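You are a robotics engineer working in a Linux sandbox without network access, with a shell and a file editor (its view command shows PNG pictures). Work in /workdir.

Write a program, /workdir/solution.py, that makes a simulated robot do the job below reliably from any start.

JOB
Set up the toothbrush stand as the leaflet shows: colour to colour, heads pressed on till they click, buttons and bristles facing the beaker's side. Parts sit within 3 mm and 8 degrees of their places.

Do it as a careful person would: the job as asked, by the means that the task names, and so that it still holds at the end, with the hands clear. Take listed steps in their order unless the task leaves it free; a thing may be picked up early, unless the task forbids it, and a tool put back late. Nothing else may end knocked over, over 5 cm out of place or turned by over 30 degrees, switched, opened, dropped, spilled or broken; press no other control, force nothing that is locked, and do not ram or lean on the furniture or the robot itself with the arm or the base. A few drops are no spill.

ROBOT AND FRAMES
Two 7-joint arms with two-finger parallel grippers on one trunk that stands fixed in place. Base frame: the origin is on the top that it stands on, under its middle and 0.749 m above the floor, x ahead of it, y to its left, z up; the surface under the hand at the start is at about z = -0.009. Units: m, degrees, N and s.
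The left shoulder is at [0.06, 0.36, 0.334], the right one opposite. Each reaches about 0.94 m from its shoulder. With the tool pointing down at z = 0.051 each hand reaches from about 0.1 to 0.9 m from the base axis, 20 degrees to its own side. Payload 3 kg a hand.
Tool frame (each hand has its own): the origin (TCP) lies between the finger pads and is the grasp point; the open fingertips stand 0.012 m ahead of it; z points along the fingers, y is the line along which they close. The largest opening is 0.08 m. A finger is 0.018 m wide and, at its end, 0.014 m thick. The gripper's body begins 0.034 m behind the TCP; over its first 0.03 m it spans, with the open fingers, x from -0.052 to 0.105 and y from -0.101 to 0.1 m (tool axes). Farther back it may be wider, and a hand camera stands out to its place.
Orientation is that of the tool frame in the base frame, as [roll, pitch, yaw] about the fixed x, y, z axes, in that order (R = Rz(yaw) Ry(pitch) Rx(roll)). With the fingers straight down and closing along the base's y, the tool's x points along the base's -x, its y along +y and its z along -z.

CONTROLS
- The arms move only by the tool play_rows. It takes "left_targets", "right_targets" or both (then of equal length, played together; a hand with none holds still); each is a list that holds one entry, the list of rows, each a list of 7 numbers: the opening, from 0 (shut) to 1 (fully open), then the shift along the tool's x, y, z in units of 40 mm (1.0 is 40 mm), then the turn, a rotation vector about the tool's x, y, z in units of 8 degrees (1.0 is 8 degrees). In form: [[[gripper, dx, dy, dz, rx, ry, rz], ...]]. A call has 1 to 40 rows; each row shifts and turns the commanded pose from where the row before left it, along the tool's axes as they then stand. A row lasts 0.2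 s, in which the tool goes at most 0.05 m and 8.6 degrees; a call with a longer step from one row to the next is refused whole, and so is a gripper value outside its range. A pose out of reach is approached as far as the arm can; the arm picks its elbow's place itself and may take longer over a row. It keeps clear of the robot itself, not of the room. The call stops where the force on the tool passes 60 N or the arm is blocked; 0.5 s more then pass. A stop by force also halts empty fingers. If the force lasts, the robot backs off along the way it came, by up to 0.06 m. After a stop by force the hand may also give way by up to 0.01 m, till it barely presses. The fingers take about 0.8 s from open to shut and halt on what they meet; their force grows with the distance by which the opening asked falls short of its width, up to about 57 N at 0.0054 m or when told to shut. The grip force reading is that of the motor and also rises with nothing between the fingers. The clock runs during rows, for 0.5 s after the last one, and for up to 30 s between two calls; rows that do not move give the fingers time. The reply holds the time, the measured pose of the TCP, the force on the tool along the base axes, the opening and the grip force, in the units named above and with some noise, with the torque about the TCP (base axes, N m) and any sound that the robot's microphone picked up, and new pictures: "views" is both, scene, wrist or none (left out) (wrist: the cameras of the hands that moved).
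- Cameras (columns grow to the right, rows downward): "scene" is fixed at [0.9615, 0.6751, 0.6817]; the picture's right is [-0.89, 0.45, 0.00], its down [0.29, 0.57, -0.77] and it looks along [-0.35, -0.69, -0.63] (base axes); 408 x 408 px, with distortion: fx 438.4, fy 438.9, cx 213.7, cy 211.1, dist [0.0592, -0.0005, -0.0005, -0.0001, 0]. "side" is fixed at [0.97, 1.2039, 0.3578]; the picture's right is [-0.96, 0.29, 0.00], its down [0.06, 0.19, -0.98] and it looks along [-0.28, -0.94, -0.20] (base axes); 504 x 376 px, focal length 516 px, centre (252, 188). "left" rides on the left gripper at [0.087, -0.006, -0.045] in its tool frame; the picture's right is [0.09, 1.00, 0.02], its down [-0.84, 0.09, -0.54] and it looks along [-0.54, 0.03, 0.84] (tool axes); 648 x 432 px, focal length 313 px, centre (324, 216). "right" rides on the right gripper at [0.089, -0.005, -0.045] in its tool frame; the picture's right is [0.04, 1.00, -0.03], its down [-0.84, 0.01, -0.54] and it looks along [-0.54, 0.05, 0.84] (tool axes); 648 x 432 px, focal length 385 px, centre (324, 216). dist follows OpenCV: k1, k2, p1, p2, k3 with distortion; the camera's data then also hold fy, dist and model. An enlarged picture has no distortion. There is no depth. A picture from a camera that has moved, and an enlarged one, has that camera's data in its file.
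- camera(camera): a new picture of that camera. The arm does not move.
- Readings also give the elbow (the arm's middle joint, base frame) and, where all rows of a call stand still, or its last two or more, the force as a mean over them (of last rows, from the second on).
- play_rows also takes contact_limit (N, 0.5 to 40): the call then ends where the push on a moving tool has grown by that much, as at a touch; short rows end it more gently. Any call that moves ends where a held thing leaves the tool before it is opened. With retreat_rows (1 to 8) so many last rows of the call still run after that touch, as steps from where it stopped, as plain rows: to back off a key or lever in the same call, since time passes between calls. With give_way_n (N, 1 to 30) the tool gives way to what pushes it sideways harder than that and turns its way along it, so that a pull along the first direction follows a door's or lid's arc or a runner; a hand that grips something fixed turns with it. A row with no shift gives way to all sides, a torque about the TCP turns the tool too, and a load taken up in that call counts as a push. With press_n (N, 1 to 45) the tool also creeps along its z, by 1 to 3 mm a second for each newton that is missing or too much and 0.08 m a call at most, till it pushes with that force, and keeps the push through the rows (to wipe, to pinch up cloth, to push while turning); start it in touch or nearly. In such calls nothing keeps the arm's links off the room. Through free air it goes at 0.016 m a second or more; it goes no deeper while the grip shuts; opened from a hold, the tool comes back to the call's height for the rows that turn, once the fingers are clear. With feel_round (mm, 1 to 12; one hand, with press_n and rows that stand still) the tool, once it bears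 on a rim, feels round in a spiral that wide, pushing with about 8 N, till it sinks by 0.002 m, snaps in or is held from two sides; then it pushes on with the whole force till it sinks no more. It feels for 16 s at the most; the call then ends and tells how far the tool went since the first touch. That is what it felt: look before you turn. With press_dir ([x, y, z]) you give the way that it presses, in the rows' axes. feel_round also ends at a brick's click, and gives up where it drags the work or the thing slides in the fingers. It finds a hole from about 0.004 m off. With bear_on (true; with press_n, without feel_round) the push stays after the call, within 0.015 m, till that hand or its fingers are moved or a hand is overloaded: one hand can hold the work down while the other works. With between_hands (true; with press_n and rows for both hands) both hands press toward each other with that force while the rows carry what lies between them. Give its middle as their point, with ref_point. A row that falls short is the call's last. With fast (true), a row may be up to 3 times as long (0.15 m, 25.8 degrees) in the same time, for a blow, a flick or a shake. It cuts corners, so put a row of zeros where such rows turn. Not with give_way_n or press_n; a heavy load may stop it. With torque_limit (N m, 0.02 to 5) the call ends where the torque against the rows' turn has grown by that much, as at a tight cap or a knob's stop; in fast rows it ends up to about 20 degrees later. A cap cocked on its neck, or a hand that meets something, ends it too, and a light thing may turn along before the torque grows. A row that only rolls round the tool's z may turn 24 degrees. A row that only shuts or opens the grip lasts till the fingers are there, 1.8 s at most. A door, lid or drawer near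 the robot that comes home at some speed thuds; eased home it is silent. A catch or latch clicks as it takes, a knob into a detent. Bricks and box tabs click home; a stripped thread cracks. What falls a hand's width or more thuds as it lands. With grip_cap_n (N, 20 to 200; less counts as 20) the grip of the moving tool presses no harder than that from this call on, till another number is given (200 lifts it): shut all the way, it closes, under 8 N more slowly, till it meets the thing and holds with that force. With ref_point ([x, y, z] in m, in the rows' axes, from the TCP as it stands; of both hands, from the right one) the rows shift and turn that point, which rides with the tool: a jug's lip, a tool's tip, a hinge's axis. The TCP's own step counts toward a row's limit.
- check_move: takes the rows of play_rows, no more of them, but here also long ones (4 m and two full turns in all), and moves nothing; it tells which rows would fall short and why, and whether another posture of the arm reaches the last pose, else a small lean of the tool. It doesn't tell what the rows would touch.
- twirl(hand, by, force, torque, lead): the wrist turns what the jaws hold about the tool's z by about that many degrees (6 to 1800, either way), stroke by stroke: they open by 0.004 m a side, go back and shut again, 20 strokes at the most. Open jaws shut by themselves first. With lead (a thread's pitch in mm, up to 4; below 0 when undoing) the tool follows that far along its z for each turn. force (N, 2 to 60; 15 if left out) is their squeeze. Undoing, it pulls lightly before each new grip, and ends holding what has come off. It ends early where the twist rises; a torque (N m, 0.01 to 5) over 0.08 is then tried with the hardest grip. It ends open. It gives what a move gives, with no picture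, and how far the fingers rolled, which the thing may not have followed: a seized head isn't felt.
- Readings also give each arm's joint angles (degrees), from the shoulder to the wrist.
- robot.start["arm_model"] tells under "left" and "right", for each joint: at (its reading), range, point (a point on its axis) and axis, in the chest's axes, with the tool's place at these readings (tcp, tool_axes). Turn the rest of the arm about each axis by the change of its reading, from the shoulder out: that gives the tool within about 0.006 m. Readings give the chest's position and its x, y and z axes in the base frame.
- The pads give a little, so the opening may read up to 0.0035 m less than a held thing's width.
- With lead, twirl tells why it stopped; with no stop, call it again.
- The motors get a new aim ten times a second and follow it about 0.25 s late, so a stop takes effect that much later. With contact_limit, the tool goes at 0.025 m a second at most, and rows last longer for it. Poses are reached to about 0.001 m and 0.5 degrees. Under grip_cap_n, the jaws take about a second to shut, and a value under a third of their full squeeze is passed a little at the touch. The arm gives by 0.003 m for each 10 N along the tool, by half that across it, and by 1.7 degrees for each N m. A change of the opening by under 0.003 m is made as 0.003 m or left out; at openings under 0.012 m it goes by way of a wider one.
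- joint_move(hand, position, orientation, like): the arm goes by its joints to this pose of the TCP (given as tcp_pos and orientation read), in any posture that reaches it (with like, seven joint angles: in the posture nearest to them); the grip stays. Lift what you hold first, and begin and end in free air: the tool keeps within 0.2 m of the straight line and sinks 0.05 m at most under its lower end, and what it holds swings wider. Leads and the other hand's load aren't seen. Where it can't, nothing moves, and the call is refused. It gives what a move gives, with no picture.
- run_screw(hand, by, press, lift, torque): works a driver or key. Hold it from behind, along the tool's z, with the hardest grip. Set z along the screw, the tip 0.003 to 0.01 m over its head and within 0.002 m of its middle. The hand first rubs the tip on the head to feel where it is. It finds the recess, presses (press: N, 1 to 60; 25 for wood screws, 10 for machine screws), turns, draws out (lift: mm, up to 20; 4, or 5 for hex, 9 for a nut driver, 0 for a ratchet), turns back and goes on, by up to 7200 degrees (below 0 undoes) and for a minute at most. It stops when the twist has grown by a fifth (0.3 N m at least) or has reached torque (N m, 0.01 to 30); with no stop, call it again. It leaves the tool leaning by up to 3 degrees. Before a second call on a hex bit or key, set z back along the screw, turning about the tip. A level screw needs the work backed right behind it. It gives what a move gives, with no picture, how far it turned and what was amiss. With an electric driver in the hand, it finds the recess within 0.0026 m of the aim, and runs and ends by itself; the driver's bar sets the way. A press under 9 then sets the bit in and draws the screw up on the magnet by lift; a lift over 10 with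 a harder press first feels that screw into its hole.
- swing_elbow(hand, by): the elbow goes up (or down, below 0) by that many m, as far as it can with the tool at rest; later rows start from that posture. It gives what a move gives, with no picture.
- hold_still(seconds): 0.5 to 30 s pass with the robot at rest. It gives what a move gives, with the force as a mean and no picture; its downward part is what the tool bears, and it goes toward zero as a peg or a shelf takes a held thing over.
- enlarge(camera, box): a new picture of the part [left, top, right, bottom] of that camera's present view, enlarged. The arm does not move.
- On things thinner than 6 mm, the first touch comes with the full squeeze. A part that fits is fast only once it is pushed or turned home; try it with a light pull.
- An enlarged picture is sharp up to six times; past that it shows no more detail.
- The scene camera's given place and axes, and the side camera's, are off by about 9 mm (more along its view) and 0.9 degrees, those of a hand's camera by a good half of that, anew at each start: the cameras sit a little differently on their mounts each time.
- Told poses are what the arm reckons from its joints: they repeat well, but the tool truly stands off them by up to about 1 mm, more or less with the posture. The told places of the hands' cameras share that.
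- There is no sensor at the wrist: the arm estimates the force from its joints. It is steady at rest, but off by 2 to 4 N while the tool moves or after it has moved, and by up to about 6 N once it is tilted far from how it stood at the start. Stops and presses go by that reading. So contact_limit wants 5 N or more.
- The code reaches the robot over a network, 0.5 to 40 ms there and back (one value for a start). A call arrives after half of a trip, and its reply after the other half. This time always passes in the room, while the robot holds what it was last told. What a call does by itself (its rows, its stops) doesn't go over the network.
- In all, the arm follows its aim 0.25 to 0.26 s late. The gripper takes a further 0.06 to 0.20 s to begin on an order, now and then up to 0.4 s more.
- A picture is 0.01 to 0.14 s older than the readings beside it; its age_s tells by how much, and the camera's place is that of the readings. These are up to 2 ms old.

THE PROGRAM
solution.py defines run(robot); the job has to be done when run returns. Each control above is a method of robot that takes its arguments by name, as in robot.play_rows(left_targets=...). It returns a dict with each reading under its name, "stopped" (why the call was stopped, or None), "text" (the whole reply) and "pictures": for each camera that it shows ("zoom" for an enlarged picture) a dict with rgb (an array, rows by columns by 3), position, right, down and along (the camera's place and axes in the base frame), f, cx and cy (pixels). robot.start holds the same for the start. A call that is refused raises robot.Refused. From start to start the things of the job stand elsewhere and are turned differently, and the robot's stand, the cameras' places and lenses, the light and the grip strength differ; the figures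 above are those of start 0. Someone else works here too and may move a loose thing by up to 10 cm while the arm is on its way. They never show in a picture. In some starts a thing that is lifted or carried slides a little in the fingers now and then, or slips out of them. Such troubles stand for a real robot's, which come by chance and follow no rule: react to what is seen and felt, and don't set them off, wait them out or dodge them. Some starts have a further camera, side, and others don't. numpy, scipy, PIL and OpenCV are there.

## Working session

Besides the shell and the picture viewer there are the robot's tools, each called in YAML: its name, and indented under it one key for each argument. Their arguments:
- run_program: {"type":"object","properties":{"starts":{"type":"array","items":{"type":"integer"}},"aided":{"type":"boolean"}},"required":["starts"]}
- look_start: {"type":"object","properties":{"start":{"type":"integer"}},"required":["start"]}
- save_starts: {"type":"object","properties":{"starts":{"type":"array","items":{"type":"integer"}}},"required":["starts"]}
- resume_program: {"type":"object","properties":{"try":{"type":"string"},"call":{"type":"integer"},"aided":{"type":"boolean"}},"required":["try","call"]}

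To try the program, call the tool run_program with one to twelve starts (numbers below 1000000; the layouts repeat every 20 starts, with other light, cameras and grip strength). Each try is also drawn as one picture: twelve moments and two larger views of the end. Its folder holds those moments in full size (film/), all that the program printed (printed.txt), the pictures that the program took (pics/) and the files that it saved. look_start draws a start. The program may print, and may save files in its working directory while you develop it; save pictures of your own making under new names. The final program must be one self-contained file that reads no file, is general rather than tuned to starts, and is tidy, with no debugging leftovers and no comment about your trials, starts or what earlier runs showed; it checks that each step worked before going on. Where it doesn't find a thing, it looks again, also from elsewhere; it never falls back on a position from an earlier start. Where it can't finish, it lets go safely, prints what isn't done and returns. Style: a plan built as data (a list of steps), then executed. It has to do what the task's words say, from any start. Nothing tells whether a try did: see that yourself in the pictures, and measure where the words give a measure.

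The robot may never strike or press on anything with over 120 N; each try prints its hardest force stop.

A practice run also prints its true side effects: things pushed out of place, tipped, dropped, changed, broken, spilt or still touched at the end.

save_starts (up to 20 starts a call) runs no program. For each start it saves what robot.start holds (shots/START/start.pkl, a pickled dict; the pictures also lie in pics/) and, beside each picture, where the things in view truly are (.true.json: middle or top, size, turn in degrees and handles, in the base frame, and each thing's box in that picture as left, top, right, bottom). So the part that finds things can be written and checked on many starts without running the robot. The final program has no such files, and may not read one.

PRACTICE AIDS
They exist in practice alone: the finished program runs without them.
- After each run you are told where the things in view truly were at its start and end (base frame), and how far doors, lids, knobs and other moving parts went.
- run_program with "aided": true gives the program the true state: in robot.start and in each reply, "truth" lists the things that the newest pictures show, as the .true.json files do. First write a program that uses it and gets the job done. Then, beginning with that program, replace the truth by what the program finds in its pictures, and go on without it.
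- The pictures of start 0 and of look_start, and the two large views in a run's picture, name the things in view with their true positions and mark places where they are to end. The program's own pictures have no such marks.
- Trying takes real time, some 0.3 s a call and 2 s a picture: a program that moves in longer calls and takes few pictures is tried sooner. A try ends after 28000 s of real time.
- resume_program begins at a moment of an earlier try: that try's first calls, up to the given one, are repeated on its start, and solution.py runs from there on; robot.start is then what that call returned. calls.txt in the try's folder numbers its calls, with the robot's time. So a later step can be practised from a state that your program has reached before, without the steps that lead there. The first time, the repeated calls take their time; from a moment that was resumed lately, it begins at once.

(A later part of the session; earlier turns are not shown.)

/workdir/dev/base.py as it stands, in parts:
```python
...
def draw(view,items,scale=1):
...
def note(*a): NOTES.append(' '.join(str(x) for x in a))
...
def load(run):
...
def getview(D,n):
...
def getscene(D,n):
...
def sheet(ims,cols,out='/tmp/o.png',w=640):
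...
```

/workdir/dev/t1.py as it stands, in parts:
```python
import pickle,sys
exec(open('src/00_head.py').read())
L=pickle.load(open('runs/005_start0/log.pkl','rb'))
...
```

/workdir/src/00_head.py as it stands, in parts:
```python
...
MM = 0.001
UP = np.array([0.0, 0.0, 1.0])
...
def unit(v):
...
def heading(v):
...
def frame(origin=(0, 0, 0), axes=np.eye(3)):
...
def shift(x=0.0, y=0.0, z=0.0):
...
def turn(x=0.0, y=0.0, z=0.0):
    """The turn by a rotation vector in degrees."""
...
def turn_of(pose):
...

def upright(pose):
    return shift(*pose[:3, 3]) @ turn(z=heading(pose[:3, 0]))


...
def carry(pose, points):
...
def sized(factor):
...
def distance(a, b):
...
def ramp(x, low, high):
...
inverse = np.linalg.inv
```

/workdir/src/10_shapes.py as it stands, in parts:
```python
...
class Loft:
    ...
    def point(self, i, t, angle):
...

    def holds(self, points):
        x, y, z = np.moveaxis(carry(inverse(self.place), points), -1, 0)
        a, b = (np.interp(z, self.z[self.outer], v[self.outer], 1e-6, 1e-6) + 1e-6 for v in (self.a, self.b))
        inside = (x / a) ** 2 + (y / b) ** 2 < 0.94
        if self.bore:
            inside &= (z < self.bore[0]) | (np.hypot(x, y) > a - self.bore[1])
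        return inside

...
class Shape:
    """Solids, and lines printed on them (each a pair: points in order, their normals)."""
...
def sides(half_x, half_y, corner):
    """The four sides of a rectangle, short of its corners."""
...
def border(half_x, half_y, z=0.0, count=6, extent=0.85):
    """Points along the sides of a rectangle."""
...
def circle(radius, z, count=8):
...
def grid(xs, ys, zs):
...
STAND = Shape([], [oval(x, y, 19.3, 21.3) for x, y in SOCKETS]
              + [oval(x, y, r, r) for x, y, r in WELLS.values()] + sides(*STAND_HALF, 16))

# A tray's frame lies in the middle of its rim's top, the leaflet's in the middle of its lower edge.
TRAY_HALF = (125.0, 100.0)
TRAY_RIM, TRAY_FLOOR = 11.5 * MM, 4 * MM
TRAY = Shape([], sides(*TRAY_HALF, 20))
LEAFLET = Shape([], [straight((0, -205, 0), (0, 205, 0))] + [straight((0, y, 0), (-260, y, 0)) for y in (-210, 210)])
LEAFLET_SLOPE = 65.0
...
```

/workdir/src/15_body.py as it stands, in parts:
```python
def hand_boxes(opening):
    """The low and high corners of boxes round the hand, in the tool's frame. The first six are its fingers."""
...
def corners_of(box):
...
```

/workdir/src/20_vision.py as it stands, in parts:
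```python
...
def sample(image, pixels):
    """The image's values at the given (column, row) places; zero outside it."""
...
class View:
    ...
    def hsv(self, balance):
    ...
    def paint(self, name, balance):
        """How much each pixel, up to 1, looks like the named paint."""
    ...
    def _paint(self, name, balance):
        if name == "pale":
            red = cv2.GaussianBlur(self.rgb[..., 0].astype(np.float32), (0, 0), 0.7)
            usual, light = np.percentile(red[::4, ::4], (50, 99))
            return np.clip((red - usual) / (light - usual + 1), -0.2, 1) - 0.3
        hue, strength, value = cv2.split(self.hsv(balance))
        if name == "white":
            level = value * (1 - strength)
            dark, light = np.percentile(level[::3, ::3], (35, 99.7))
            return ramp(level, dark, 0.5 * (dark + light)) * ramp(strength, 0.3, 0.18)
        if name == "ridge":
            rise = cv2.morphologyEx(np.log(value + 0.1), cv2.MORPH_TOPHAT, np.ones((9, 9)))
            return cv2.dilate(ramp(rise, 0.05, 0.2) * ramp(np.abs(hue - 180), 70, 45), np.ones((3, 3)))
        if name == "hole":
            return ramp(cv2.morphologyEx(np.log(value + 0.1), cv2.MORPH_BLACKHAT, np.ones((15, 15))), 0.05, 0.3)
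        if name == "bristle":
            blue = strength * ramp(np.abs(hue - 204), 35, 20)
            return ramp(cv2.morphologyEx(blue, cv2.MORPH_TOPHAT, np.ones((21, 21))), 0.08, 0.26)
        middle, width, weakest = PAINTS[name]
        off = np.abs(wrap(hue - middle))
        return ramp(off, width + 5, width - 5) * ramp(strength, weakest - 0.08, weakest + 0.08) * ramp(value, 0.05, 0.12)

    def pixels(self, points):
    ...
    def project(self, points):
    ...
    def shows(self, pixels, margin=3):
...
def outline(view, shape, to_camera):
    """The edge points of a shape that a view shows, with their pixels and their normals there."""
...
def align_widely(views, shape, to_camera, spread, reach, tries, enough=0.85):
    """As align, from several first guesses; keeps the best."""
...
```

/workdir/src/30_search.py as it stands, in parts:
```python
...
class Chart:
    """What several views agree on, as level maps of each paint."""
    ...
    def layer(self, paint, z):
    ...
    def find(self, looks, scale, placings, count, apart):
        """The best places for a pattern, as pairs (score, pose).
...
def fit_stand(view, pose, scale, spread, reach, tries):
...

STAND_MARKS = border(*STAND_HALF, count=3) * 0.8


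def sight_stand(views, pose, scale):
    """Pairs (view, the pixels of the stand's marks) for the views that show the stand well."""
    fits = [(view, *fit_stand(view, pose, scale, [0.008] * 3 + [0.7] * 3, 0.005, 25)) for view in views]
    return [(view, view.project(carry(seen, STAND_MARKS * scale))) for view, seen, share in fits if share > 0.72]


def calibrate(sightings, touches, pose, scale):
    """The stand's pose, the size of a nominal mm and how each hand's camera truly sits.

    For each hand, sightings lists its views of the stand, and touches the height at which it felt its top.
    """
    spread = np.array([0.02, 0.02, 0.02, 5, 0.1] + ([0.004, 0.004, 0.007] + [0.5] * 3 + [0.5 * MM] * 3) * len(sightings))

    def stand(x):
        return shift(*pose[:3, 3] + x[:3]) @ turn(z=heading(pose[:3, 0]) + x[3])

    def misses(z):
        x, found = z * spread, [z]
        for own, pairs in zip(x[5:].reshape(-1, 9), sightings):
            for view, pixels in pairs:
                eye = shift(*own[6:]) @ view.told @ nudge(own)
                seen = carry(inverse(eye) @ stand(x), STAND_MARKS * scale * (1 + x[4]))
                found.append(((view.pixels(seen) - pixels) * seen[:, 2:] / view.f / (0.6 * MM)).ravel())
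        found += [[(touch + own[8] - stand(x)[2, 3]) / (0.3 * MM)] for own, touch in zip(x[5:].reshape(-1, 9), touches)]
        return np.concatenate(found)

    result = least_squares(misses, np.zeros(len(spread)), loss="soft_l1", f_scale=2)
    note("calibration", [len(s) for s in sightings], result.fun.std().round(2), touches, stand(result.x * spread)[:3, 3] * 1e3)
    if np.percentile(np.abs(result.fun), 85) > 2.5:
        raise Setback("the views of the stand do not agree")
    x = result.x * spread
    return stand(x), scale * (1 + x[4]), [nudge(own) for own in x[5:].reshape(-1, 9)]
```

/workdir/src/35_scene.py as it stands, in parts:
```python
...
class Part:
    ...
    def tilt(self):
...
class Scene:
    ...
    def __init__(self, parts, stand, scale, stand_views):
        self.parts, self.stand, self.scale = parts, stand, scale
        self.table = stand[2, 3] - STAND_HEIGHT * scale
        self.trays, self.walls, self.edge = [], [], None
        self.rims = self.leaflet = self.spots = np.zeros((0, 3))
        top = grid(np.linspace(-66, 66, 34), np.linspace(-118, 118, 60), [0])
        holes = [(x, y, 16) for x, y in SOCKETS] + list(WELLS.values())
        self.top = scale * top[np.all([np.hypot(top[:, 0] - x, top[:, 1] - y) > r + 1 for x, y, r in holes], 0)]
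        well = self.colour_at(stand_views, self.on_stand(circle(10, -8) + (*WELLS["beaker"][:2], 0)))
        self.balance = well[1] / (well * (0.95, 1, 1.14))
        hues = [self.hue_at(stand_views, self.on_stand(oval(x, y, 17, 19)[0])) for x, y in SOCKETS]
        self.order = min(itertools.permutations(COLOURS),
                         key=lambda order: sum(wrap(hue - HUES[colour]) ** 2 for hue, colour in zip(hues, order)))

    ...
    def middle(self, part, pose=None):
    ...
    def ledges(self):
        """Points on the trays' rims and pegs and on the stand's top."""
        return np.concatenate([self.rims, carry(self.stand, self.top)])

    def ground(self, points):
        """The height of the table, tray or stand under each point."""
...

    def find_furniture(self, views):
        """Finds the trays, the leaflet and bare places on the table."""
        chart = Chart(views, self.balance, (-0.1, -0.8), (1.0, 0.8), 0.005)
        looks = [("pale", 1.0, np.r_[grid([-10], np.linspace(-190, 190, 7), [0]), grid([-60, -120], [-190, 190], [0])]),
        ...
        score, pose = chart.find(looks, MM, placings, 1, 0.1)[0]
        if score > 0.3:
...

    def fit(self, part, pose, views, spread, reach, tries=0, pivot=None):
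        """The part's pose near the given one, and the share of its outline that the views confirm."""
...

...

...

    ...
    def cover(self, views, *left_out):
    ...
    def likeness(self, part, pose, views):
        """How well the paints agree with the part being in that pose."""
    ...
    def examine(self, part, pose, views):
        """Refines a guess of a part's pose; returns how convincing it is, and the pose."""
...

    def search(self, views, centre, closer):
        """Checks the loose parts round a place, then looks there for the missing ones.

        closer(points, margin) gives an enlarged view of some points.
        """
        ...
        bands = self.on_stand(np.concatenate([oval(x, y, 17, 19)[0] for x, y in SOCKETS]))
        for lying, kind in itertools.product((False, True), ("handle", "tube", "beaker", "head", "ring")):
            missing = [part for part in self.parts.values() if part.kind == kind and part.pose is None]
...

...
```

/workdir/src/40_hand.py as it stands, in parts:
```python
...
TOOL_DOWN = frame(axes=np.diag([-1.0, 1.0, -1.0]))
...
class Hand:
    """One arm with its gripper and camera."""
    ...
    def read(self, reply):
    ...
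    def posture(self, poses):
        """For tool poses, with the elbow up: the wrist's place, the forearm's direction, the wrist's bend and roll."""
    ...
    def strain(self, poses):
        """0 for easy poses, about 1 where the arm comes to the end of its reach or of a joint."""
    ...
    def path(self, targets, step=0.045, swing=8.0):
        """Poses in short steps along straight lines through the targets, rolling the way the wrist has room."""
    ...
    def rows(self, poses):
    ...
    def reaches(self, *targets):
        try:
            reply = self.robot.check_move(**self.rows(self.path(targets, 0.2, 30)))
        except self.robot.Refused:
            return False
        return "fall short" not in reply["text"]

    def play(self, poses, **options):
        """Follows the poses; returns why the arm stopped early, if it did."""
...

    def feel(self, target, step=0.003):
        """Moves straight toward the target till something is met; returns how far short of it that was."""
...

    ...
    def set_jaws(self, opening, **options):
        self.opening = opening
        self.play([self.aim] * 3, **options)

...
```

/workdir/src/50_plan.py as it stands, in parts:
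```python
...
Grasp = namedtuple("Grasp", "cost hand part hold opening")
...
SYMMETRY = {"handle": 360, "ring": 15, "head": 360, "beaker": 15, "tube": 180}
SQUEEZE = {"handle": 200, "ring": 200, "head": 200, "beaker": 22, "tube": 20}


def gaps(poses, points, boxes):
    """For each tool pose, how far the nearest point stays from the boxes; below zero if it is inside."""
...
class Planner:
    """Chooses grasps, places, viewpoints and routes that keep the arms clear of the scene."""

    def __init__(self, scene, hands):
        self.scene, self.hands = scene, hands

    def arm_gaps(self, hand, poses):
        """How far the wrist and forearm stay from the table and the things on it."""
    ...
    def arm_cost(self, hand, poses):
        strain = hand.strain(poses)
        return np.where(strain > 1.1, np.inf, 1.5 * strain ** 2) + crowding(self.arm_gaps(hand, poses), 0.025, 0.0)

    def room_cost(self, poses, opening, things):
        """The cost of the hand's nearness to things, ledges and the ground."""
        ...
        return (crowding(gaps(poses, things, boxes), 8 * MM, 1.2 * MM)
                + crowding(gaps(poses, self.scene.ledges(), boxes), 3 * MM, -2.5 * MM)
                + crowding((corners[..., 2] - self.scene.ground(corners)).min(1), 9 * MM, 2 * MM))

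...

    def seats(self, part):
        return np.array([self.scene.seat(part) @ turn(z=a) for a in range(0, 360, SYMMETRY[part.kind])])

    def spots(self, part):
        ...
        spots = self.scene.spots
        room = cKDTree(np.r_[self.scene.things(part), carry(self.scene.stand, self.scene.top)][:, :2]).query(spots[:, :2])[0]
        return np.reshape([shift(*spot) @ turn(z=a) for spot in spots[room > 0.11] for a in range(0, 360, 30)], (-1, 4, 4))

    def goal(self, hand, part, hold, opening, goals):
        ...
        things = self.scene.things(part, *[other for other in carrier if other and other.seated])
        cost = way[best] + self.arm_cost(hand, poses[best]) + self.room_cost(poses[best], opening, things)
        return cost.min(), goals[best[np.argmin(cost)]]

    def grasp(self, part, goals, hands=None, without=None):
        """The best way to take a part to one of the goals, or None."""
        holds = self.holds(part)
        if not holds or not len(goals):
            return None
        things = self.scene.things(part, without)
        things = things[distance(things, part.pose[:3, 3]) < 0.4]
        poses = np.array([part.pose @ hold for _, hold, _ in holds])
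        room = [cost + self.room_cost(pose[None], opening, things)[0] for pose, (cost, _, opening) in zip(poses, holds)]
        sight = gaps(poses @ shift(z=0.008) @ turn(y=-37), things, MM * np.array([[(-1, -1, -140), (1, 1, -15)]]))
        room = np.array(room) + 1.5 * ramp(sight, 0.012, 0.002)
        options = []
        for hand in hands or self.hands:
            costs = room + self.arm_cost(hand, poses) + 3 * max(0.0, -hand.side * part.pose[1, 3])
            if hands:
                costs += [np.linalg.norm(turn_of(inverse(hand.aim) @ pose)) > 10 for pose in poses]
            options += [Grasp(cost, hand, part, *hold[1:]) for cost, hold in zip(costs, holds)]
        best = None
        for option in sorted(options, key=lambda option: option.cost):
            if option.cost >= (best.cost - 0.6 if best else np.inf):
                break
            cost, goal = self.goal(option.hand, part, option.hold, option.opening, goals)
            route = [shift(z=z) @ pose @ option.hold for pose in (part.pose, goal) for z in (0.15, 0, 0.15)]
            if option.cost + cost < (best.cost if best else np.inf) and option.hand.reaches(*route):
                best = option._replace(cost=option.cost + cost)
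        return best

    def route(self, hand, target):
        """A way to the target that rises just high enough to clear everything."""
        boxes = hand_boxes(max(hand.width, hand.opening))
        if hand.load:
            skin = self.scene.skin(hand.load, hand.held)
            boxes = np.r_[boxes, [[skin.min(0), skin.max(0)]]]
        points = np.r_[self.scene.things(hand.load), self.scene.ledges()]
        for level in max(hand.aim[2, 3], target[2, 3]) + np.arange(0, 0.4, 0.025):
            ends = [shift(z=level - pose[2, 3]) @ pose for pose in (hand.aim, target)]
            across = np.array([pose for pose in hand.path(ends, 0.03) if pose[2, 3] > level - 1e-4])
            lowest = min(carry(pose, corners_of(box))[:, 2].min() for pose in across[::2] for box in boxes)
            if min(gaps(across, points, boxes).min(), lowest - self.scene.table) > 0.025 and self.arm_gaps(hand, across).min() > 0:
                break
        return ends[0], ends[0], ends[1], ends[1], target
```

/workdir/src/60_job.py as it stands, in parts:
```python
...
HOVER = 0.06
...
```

View /tmp/o.png

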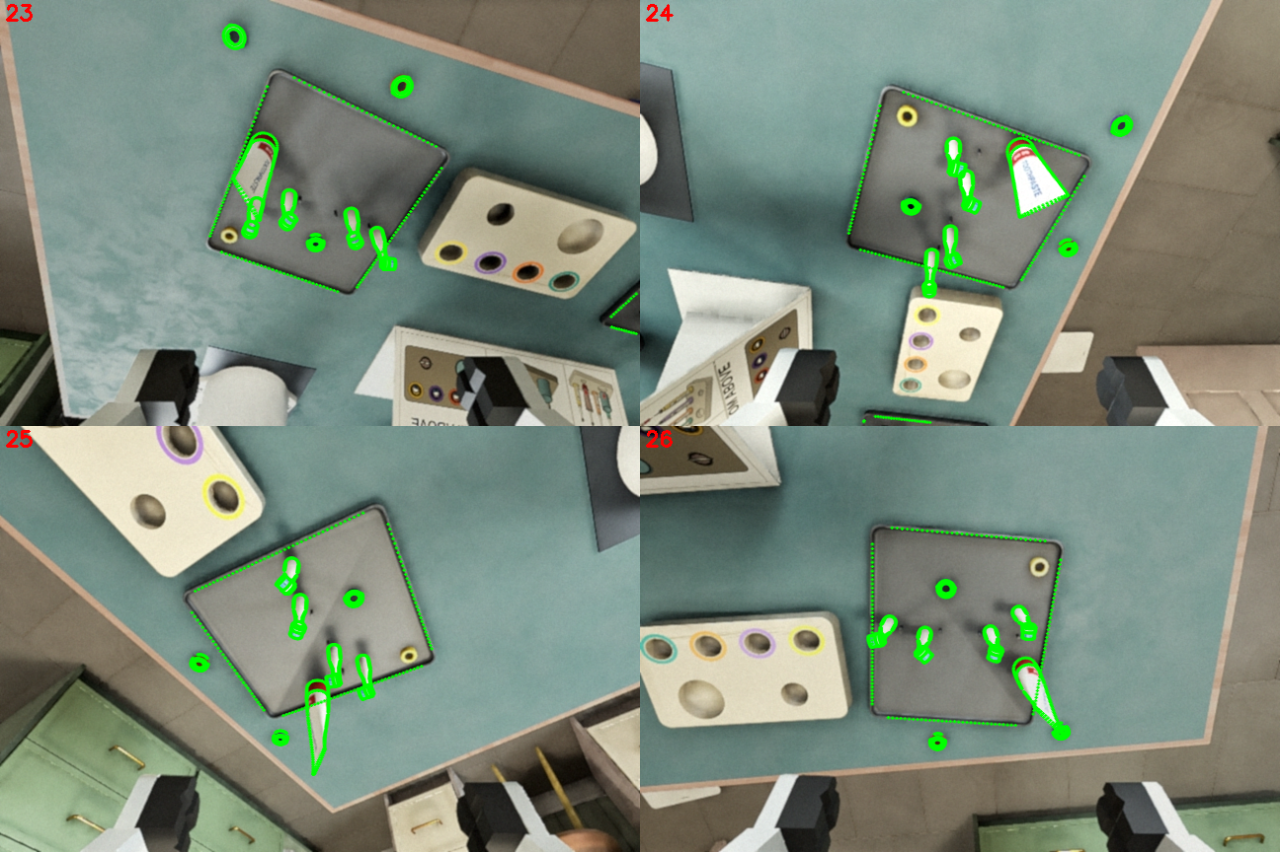

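```bash
cd /workdir && cat > /tmp/a.py <<'EOF'
exec(open('dev/base.py').read())
D=load('012_start25'); S=getscene(D,40); p=S.parts['ring','yellow']
V=getview(D,33); S.cover([V])
pose=shift(.3953,.4679,.0015)
q,pose2=S.examine(p,pose,[V]); print(q,pose2[:3,3]*1e3,S.likeness(p,pose2,[V]),S.balance)
h=V.hsv(S.balance); px=V.project(carry(pose2@sized(S.scale),circle(8.2,9)))
print(sample(h,px),sample(V.rgb,px))
sheet([draw(V,[(p.shape,pose2@sized(S.scale))]),cv2.cvtColor(np.uint8(255*V.paint('warm',S.balance)),cv2.COLOR_GRAY2BGR)],2)
EOF
python3 /tmp/a.py; sed -n 70,72p runs/012_start25/log.txt; cat lay.py | head -30; ls shots; grep -o '"name": "[^"]*"' -h shots/*/pics/*.true.json | sort | uniq -c
```

```text
0.0 [395.3 467.9   1.5] 0.0 [0.97 1.   1.05]
[[0. 0. 0.]
 [0. 0. 0.]
 [0. 0. 0.]
 [0. 0. 0.]
 [0. 0. 0.]
 [0. 0. 0.]
 [0. 0. 0.]
 [0. 0. 0.]] [[0 0 0]
 [0 0 0]
 [0 0 0]
 [0 0 0]
 [0 0 0]
 [0 0 0]
 [0 0 0]
 [0 0 0]]
[80 p33]   ring (yellow) 1.13 0.80 [395.3 467.9   1.5] 1.0
[81 p34]      closer 0.06 [395.5 467.7   2.8] 1.0
[81 p34]   ring (yellow) 0.37 0.27 [692.9 201.5   2.7] 0.98
import json,pickle,sys
for s in sys.argv[1:]:
    d=pickle.load(open(f'shots/{s}/start.pkl','rb'))
    t=json.load(open(f'shots/{s}/pics/000_scene.true.json'))['things']
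    print('==',s,d['left_tcp_pos'],d['right_tcp_pos'], 'side' in d['pictures'])
    by={}
    for x in t: by.setdefault(x['name'],[]).append(x)
    for n,l in by.items():
        print('  ',n[-8:],l[0]['size'],' '.join('(%d,%d,%d|%d%s)'%(x['centre'][0]*1000,x['centre'][1]*1000,x['foot_top_z'][0]*1000,x['yaw'],'' if x['tilt']==0 else ' T%d'%x['tilt']) for x in l))
0
1
10
1012
11
12
13
14
15
16
17
18
19
2
20
27
3
30
31
32
33
35
4
47
5
52
6
7
8
9
     60 "name": "brush head tray"
    480 "name": "brush head"
     60 "name": "handle tray"
      4 "name": "leaflet"
    476 "name": "marker ring"
    120 "name": "rinsing beaker"
    480 "name": "toothbrush handle"
    120 "name": "toothbrush stand"
    120 "name": "travel toothpaste"
```

View /tmp/o.png

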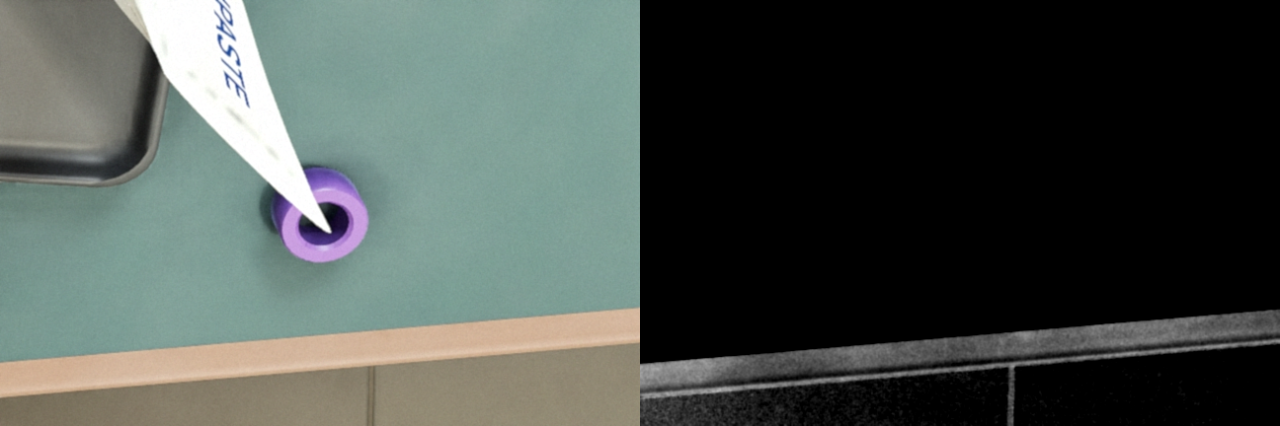

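```bash
cd /workdir && sed -i 's/getview(D,33)/getview(D,34)/' /tmp/a.py && python3 /tmp/a.py | head -14
```

```text
0.06919435327025977 [395.48 467.66   2.75] 0.03453903 [0.97 1.   1.05]
[[73.9   0.13  1.01]
 [73.03  0.11  1.01]
 [73.09  0.12  1.01]
 [71.26  0.13  1.01]
 [70.34  0.15  1.01]
 [71.28  0.16  1.01]
 [70.24  0.15  1.01]
 [71.42  0.14  1.01]] [[253 254 209]
 [255 255 214]
 [255 255 213]
 [255 255 210]
 [252 252 202]
 [250 253 199]
```

View /tmp/o.png

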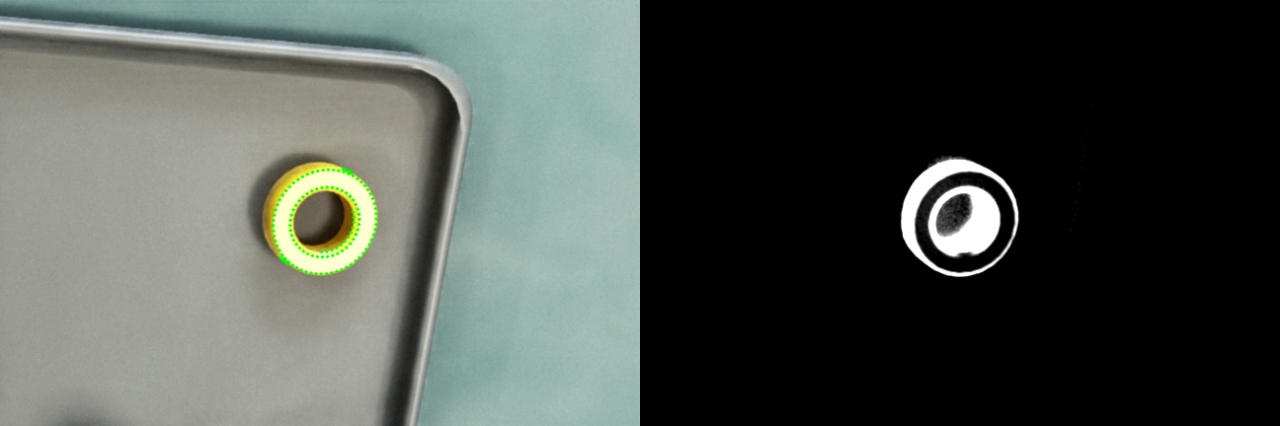

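```bash
cd /workdir && cat >> dev/base.py <<'EOF'
class FakeRobot:
    class Refused(Exception): pass
    def __init__(s,n=0): s.start=pickle.load(open(f'/workdir/shots/{n}/start.pkl','rb'))
    def check_move(s,**k): return dict(text='ok')
EOF
cat > /tmp/a.py <<'EOF'
exec(open('dev/base.py').read())
D=load('012_start25'); S=getscene(D,58)
H=Hand(FakeRobot(5),'left')
for n in range(52,59):
    v=getview(D,n).info; print(n,v['hand'],v['pose'][:3,3],turn_of(v['pose']@TOOL_DOWN),H.posture(v['pose'])[2:],H.strain(v['pose']))
H.aim=v['pose']; H.joints=np.array([0]*6+[H.posture(H.aim)[3]])
P=Planner(S,[H])
for p in H.path(P.route(H,shift(0.42, 0.47, 0.43) @ TOOL_DOWN))[::4]: print(p[:3,3],H.strain(p).round(2))
ims=[]
for run,n in(('012_start25',27),('012_start25',29),('012_start22',33),('012_start20',34)):
    D=load(run); S=getscene(D,45); V=getview(D,n); im=V.rgb[:,:,::-1].copy()
    for p in V.project(S.rims): cv2.circle(im,tuple(np.round(p).astype(int).tolist()),2,(0,255,0),-1)
    ims.append(im)
sheet(ims,2)
EOF
python3 /tmp/a.py; sed -n 190,198p runs/012_start25/calls.txt;
```

```text
52 left [0.58 0.09 0.28] [ 15.66  -1.78 167.4 ] (np.float64(70.3662580827934), np.float64(-166.90381044992046)) 0.05439458428344161
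53 left [0.57 0.16 0.28] [ -13.62   -4.43 -146.62] (np.float64(62.63416773211421), np.float64(-132.98328780889182)) 0.0
54 left [0.57 0.52 0.33] [  -0.75   -0.41 -123.3 ] (np.float64(61.394291492235), np.float64(-141.23788173483413)) 0.0
55 left [0.4  0.48 0.33] [ -0.2  -0.9 -38.2] (np.float64(61.50908457907882), np.float64(-58.78412280468939)) 0.0
56 left [0.46 0.29 0.33] [ 0.32 -0.68 66.5 ] (np.float64(59.824248781361625), np.float64(76.73715344601072)) 0.04963295560030637
57 left [0.46 0.37 0.35] [-3.43 10.65 36.58] (np.float64(73.70685316285415), np.float64(30.573817331632966)) 0.0
58 left [0.46 0.37 0.35] [-3.43 10.65 36.58] (np.float64(73.70685316285415), np.float64(30.573817331632966)) 0.0
[0.46 0.37 0.35] 0.0
[0.45 0.39 0.43] 0.0
[0.42 0.47 0.43] 0.0
190 258.1 s play_rows
191 258.1 s enlarge
192 260.5 s enlarge
193 261.0 s check_move
194 261.0 s check_move
195 269.1 s play_rows
196 269.8 s play_rows
197 270.1 s check_move
198 270.2 s check_move
```

View /tmp/o.png

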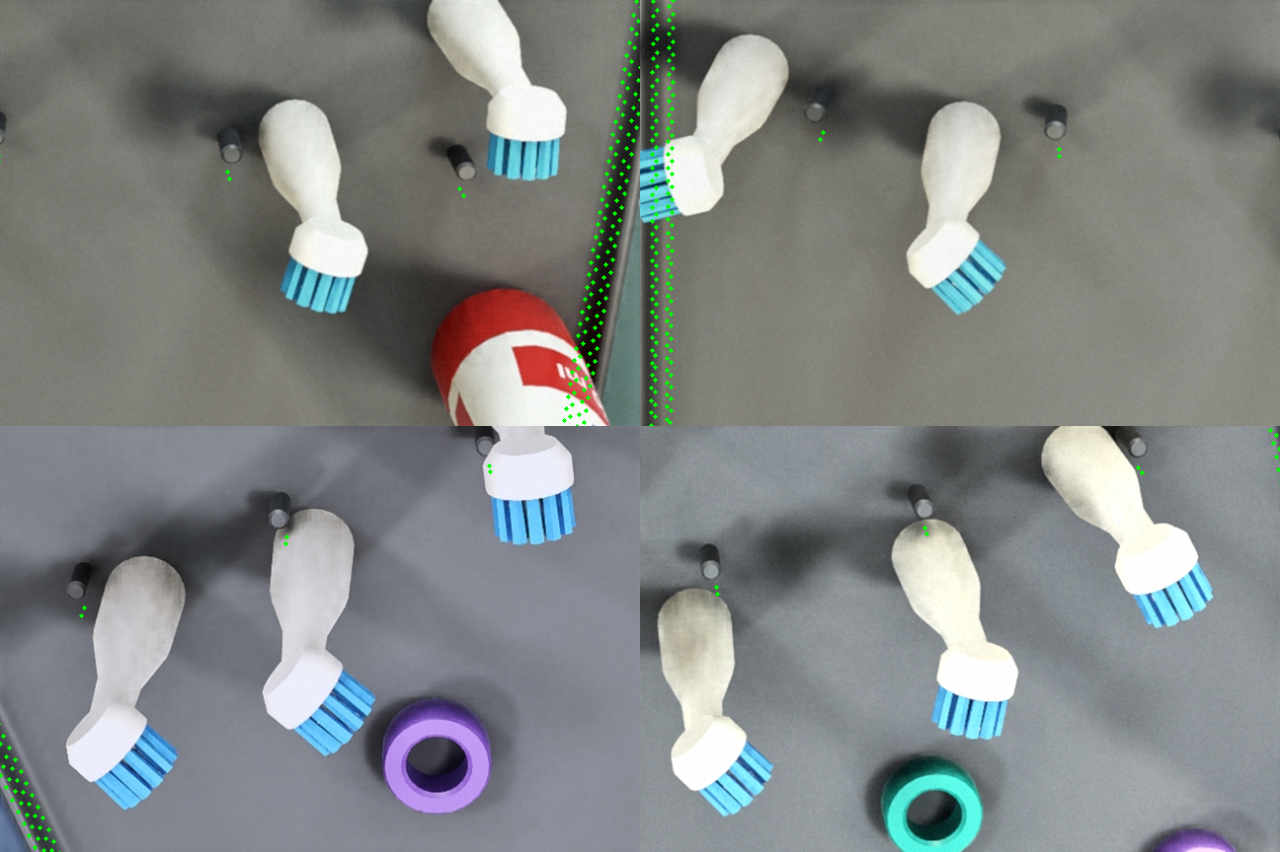

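```bash
cd /workdir && cat > dev/ed.py <<'EOF'
def sub(f,a,b,n=1):
    f='/workdir/src/'+f if not f.startswith('/') else f
    s=open(f).read(); assert s.count(a)==n,(f,a[:60],s.count(a)); open(f,'w').write(s.replace(a,b))
def between(f,a,b,new):
    f='/workdir/src/'+f if not f.startswith('/') else f
    s=open(f).read(); assert s.count(a)==1,(f,a,s.count(a)); i=s.index(a); j=s.index(b,i+1) if b else len(s); open(f,'w').write(s[:i]+new+s[j:])
EOF
cat > /tmp/e.py <<'EOF'
exec(open('/workdir/dev/ed.py').read())
sub('20_vision.py','''        return ramp(off, width + 5, width - 5) * ramp(strength, weakest - 0.08, weakest + 0.08) * ramp(value, 0.05, 0.12)
''','''        like = ramp(off, width + 5, width - 5) * ramp(strength, weakest - 0.08, weakest + 0.08) * ramp(value, 0.05, 0.12)
        glare = ramp(np.median(self.rgb, -1), 225, 245)
        return np.maximum(like, glare * cv2.morphologyEx(like, cv2.MORPH_CLOSE, np.ones((int(self.f / 35) | 1,) * 2)))
''')
sub('10_shapes.py',"# A tray's frame lies in the middle of its rim's top,","# A tray's frame lies in the middle of its rim,")
sub('10_shapes.py',"TRAY_RIM, TRAY_FLOOR = 11.5 * MM, 4 * MM\nTRAY = Shape([], sides(*TRAY_HALF, 20))\n","""TRAY_RIM, TRAY_FLOOR = 9.5 * MM, 3.7 * MM
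TRAY = Shape([], sides(*TRAY_HALF, 20))
TRAY_LEDGES = np.concatenate([border(125 - d, 100 - d, z, 80, 0.97) for d, z in ((0, 0), (2.2, 2), (4.3, 0), (5, -3))]
                             + [circle(2.5, z, 4) + (4.5, y, 0) for y in (-67, -22, 22, 67) for z in (-2, 2, 6)])
""")
between('35_scene.py','    def find_furniture(','    def fit(','''    def overview(self, views):
        self.cover(views)
        return Chart(views, self.balance, (-0.1, -0.8), (1.0, 0.8), 0.005)

    def find_leaflet(self, views):
        self.leaflet, self.walls = np.zeros((0, 3)), []
        across = np.linspace(-190, 190, 7)
        looks = [("pale", 1.0, np.r_[grid([-10], across, [0]), grid([-60, -120], [-190, 190], [0])]),
                 ("pale", -1.0, np.r_[grid([20], across, [0]), grid([-20, -60], [-235, 235], [0])])]
        placings = [shift(z=self.table + 0.004) @ turn(z=a) @ turn(y=LEAFLET_SLOPE) for a in range(-88, 90, 4)]
        score, pose = self.overview(views).find(looks, MM, placings, 1, 0.1)[0]

        def board(x):
            foot = shift(x[0], x[1]) @ frame(pose[:3, 3]) @ turn(z=x[2])
            return foot @ frame(axes=pose[:3, :3]) @ turn(y=x[3]) @ sized(MM * (1 + x[4]))

        if score > 0.3:
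            x = align_widely(views, LEAFLET, lambda x, view: inverse(view.pose) @ board(x),
                             [0.01, 0.01, 3, 3, 0.04], 0.01, 2, 0.7)[0]
            self.leaflet = carry(board(x), grid(np.linspace(-300, 0, 21), np.linspace(-210, 210, 29), [2]))
            self.walls = [self.leaflet]

    def find_trays(self, views):
        """Finds the trays in the views; those out of sight stay as they were last seen."""
        looks = [("table", 1.0, border(148, 120)), ("table", -1.0, border(102, 80)), ("pale", -0.5, border(60, 40))]
        placings = [shift(z=self.table + TRAY_RIM) @ turn(z=heading(self.stand[:3, 0]) + a) for a in range(-88, 90, 4)]
        taken, found = np.r_[self.leaflet, self.stand[None, :3, 3]][:, :2], []
        for _, pose in self.overview(views).find(looks, MM, placings, 4, 0.18):
            def tray(x, pose=pose):
                return pose @ shift(x[0], x[1]) @ turn(z=x[2]) @ np.diag([MM * (1 + x[3]), MM * (1 + x[4]), MM, 1])

            rim = carry(pose, border(*TRAY_HALF) * MM)
            in_view = np.mean([view.shows(view.project(rim)) for view in views]) > (0.75 if self.trays else 0.3)
            if in_view and len(found) < 2 and distance(taken, pose[:2, 3]).min() > 0.1:
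                x, share, _ = align_widely(views, TRAY, lambda x, view: inverse(view.pose) @ tray(x),
                                           [0.01, 0.01, 4, 0.06, 0.06], 0.012, 4)
                note("tray", "%.2f" % share, tray(x)[:3, 3] * 1e3)
                found += [tray(x)] * int(share > 0.6)
        kept = [old for old in self.trays if all(distance(old[:3, 3], new[:3, 3]) > 0.18 for new in found)]
        self.trays = (found + kept)[:2]

    def find_table(self, views):
        """Finds the table's outline and the bare places on it."""
        chart = self.overview(views)
        bare = cv2.erode(np.uint8(chart.layer("table", self.table) > 0.35), np.ones((5, 5)))
        labels = cv2.connectedComponents(bare)[1]
        bare = np.uint8(labels == np.argmax(np.bincount(labels.ravel(), bare.ravel())))
        self.edge = cv2.convexHull(np.float32(np.argwhere(bare) * chart.cell + chart.low))
        spots = np.argwhere(cv2.erode(bare, np.ones((13, 13)))[::6, ::6]) * 6 * chart.cell + chart.low
        self.spots = np.c_[spots, np.full(len(spots), self.table)]

''')
sub('35_scene.py',"self.rims = self.leaflet = self.spots","self.leaflet = self.spots")
sub('35_scene.py',"np.concatenate([self.rims, carry(self.stand, self.top)])","np.concatenate([carry(self.stand, self.top)] + [carry(tray, TRAY_LEDGES) for tray in self.trays])")
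sub('35_scene.py','''    def search(self, views, centre, closer):
        """Checks the loose parts round a place, then looks there for the missing ones.
''','''    def search(self, views, centre, closer, thorough):
        """Checks the loose parts round a place, then looks there for the missing ones; if thorough, also for fallen ones.
''')
sub('35_scene.py',"itertools.product((False, True), (","itertools.product((False, True)[:1 + thorough], (")

# calibration with marks in view
between('30_search.py','STAND_MARKS =','def calibrate(','''def sight_stand(views, pose, scale):
    """Triples (view, points on the stand, their pixels) for the views that show the stand well."""
    sightings = []
    for view in views:
        seen, share = fit_stand(view, pose, scale, [0.008] * 3 + [0.7] * 3, 0.005, 25)
        points, pixels, _ = outline(view, STAND, inverse(view.pose) @ seen @ sized(scale))
        if share > 0.72 and len(points) > 100:
            sightings.append((view, points[::len(points) // 12], pixels[::len(points) // 12]))
    return sightings


''')
sub('30_search.py',"for own, pairs in zip(x[5:].reshape(-1, 9), sightings):\n            for view, pixels in pairs:","for own, triples in zip(x[5:].reshape(-1, 9), sightings):\n            for view, points, pixels in triples:")
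sub('30_search.py',"STAND_MARKS * scale * (1","points * scale * (1")

# planner
sub('50_plan.py','''        strain = hand.strain(poses)
        return np.where''','''        strain = np.max([hand.strain(shift(z=z) @ poses) for z in (0, 0.08, 0.16)], 0)
        return np.where''')
sub('50_plan.py',"3 * MM, -2.5 * MM)","4 * MM, 0.8 * MM)")
between('50_plan.py','    def holds(','    def seats(','''    def sight_cost(self, hand, poses, points, things):
        """The cost of things that stand between the hand's camera and a point."""
        eyes = (poses @ hand.mount)[:, None, :3, 3]
        lines = eyes + np.linspace(0, 0.85, 30)[:, None] * (np.reshape(points, (-1, 1, 3)) - eyes)
        return 2 * ramp(cKDTree(things).query(lines, distance_upper_bound=0.02)[0].min(1), 0.016, 0.004)

    def holds(self, part):
        """Ways to hold a part: triples (cost, the tool's pose in the part's frame, opening)."""
        scale, kind = self.scene.scale, part.kind
        if part.tilt() > 45:
            top = heading(part.pose[2, :2])
            heights = {"handle": (70, 95), "ring": (4.5,), "head": (46,), "beaker": (50,), "tube": (55, 95)}[kind]
            options = [(abs(lean - 65) / 25, z * scale, top + flip, 0, lean * sign)
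                       for z in heights for lean in (45, 55, 65, 72, 80, 90) for flip, sign in ((0, 1), (180, -1))]
        else:
            z = {"handle": 147 * scale - 29.5 * MM, "ring": 4.5 * scale, "head": 56.4 * scale - 7 * MM,
                 "beaker": 60 * scale, "tube": 124 * scale - 20 * MM}[kind]
            leans = {"ring": (0, -12, 12, -24, 24, -35, 35), "beaker": (0, -12, 12), "tube": (0, -15, 15)}.get(kind, (0,))
            shifts = {"ring": (-5.5, -3, 3, 5.5), "head": (-4, 4)}.get(kind, ())
            slants = [(0, lean) for lean in leans] + [(x * MM, 0) for x in shifts]
            turns = np.arange(0.0, 360, 90 if kind == "tube" else 15)
            if SYMMETRY[kind] < 90 and self.scene.trays:
                tray = min(self.scene.trays, key=lambda tray: distance(tray[:3, 3], part.pose[:3, 3]))
                turns += heading((inverse(part.pose) @ tray)[:3, 0])
            options = [(abs(lean) / 20 + abs(x) * 150 + (kind == "handle") * abs(np.sin(np.radians(2 * a))), z, a, x, lean)
                       for a in turns for x, lean in slants]
        skin, floor, found = part.shape.skin * scale, self.scene.skin(part)[:, 2].min(), []
        for cost, z, a, x, lean in options:
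            hold = shift(z=z) @ turn(z=a) @ shift(x) @ turn(y=lean) @ TOOL_DOWN
            local = carry(inverse(hold), skin)
            width = 2 * np.abs(local[(np.abs(local[:, 0]) < 11 * MM) & (local[:, 2] < 13 * MM), 1]).max()
            boxes = hand_boxes(width + 7 * MM)
            tips = carry(part.pose @ hold, np.r_[corners_of(boxes[0]), corners_of(boxes[3])])
            hold = shift(*max(floor + 1.5 * MM - tips[:, 2].min(), 0) * part.pose[2, :3]) @ hold
            if self.thickness(part, inverse(hold)) > 0 and gaps(hold[None], skin, boxes[6:])[0] > 2 * MM:
                found += [(cost, hold, width + 7 * MM), (cost + 1.5, hold, width + 3.5 * MM)]
        return found

    def thickness(self, part, held):
        """How thick a part is between the pads."""
        local = carry(held, part.shape.skin * self.scene.scale)
        between = local[(np.abs(local[:, 0]) < 8 * MM) & (np.abs(local[:, 2] - 3 * MM) < 7.5 * MM), 1]
        return np.ptp(between) if len(between) else 0.0

''')
sub('50_plan.py','''        cost = way[best] + self.arm_cost(hand, poses[best]) + self.room_cost(poses[best], opening, things)
''','''        cost = (way[best] + self.arm_cost(hand, poses[best]) + self.room_cost(poses[best], opening, things)
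                + self.sight_cost(hand, shift(z=0.04) @ poses[best], goals[best, :3, 3] + 0.03 * UP, things))
''')
between('50_plan.py','    def grasp(',None,'''    def grasp(self, part, goals, hands=None, without=None):
        """The best way to take a part to one of the goals, or None."""
        holds = self.holds(part)
        if not holds or not len(goals):
            return None
        things = self.scene.things(part, without)
        things = things[distance(things, part.pose[:3, 3]) < 0.4]
        costs, poses, openings = (np.array(v) for v in zip(*holds))
        poses = part.pose @ poses
        for opening in np.unique(openings.round(4)):
            alike = openings.round(4) == opening
            costs[alike] += self.room_cost(poses[alike], opening, things)
        for failed in self.failed:
            costs += 1.5 * (turns_between(poses, failed) < 10) * (distance(poses[:, :3, 3], failed[:3, 3]) < 0.01)
        options = []
        for hand in hands or self.hands:
            own = (costs + self.arm_cost(hand, poses) + 3 * max(0.0, -hand.side * part.pose[1, 3])
                   + self.sight_cost(hand, poses @ shift(z=-HOVER), self.scene.middle(part), things))
            if hands:
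                own += turns_between(poses, hand.aim) > 10
            options += [Grasp(cost, hand, part, *hold[1:]) for cost, hold in zip(own, holds)]
        best = None
        for option in sorted(options, key=lambda option: option.cost):
            if option.cost >= (best.cost - 0.6 if best else np.inf):
                break
            cost, goal = self.goal(option.hand, part, option.hold, option.opening, goals)
            route = [shift(z=z) @ pose @ option.hold for pose in (part.pose, goal) for z in (0.15, 0, 0.15)]
            if option.cost + cost < (best.cost if best else np.inf) and self.reaches(option.hand, route):
                best = option._replace(cost=option.cost + cost)
        return best

    def route(self, hand, target):
        """A way to the target that bends round the shoulder and rises just high enough to clear everything."""
        boxes = hand_boxes(max(hand.width, hand.opening))
        if hand.load:
            skin = self.scene.skin(hand.load, hand.held)
            boxes = np.r_[boxes, [[skin.min(0), skin.max(0)]]]
        corners = np.concatenate([corners_of(box) for box in boxes])
        points = np.r_[self.scene.things(hand.load), self.scene.ledges()]
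        radius = min(0.45, *[distance(pose[:2, 3], hand.shoulder[:2]) for pose in (hand.aim, target)])
        for level in min(hand.aim[2, 3], target[2, 3]) + np.arange(0, 0.4, 0.02):
            ends = [shift(z=max(level - pose[2, 3], 0)) @ pose for pose in (hand.aim, target)]
            across = np.array(hand.path(ends, 0.035)[len(hand.path(ends[:1], 0.035)) - 1:])
            outward = across[:, :2, 3] - hand.shoulder[:2]
            across[:, :2, 3] += unit(outward) * np.maximum(radius - distance(outward, 0), 0)[:, None]
            lowest = min(carry(pose, corners)[:, 2].min() for pose in across)
            if min(gaps(across, points, boxes).min(), lowest - self.scene.table) > 0.025 and self.arm_gaps(hand, across).min() > 0:
                break
        return [ends[0], *across, ends[1], target]
''')
sub('50_plan.py','''    def __init__(self, scene, hands):
        self.scene, self.hands = scene, hands
''','''    def __init__(self, scene, hands, reaches):
        self.scene, self.hands, self.reaches = scene, hands, reaches
        self.failed = []
''')
sub('50_plan.py','"beaker": 22, "tube": 20}\n','"beaker": 22, "tube": 20}\nHOVER = 0.06\n')
sub('50_plan.py','''        room = cKDTree(np.r_[self.scene.things(part), carry(self.scene.stand, self.scene.top)][:, :2]).query(spots[:, :2])[0]
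        return np.reshape([shift(*spot) @ turn(z=a) for spot in spots[room > 0.11] for a in range(0, 360, 30)], (-1, 4, 4))
''','''        for points, room in ((self.scene.things(part), 0.11), (self.scene.ledges(), 0.04)):
            spots = spots[cKDTree(points[:, :2]).query(spots[:, :2])[0] > room]
        spots = spots[self.scene.ground(spots) == self.scene.table]
        return np.reshape([shift(*spot) @ turn(z=a) for spot in spots for a in range(0, 360, 30)], (-1, 4, 4))
''')
sub('00_head.py','def upright(pose):','''def turns_between(poses, other):
    """By how many degrees each of some poses is turned against another."""
    return np.degrees(np.arccos(np.clip(((poses[..., :3, :3] * other[:3, :3]).sum((-2, -1)) - 1) / 2, -1, 1)))


def upright(pose):''')
sub('40_hand.py','''        try:
            reply = self.robot.check_move(**self.rows(self.path(targets, 0.2, 30)))
        except''','''        poses = self.path(targets, 0.1, 25)
        try:
            reply = self.robot.check_move(**self.rows(poses[:-1:len(poses) // 40 + 1] + poses[-1:]))
        except''')
sub('40_hand.py','''    def feel(self''','''    def unwind(self, target):
        """Goes to the target by the joints, in a posture like the one at the start."""
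        orientation = Rotation.from_matrix(target[:3, :3]).as_euler("xyz", degrees=True)
        self.read(self.robot.joint_move(hand=self.name, position=target[:3, 3].tolist(), orientation=orientation.tolist(),
                                        like=list(self.robot.start[f"{self.name}_joint angles"])))
        self.aim = self.pose

    def feel(self''')
sub('40_hand.py','''        self.opening = opening
        self.play([self.aim] * 3, **options)''','''        self.opening = opening
        return self.play([self.aim] * 3, **options)''')
EOF
python3 /tmp/e.py; python3 - <<'EOF'
import pickle
d=pickle.load(open('/workdir/shots/0/start.pkl','rb'))
print(d['arm_model']['left']['range'],d['arm_model']['right']['range'])
import glob
for n in range(20):
    d=pickle.load(open(f'/workdir/shots/{n}/start.pkl','rb')); print(d['left_joint angles'],d['right_joint angles']) if n%4==0 else 0
EOF
```

```text
[[-164.0, 164.0], [-99.0, 99.0], [-164.0, 164.0], [6.0, 174.0], [-164.0, 164.0], [-33.0, 179.0], [-209.0, 119.0]] [[-164.0, 164.0], [-99.0, 99.0], [-164.0, 164.0], [6.0, 174.0], [-164.0, 164.0], [-33.0, 179.0], [-209.0, 119.0]]
[5.0, -5.8, 6.4, 139.4, 0.9, 46.4, 10.8] [6.8, -9.8, 6.5, 129.1, 1.3, 60.7, 12.6]
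[12.8, 9.6, 4.6, 119.7, -1.0, 50.8, 18.0] [10.2, -8.4, 5.0, 130.2, 0.8, 58.2, 14.6]
[-4.5, -7.1, 2.2, 134.7, 0.3, 52.3, -2.5] [19.1, 12.2, 4.2, 105.0, -1.0, 62.8, 23.7]
[4.2, 2.3, 4.7, 124.0, -0.2, 53.7, 9.0] [10.9, 2.8, 4.4, 114.2, -0.3, 63.1, 15.7]
[8.4, -3.0, 5.1, 125.4, 0.3, 57.5, 13.3] [12.6, -3.2, 5.7, 127.9, 0.4, 55.3, 18.0]
```

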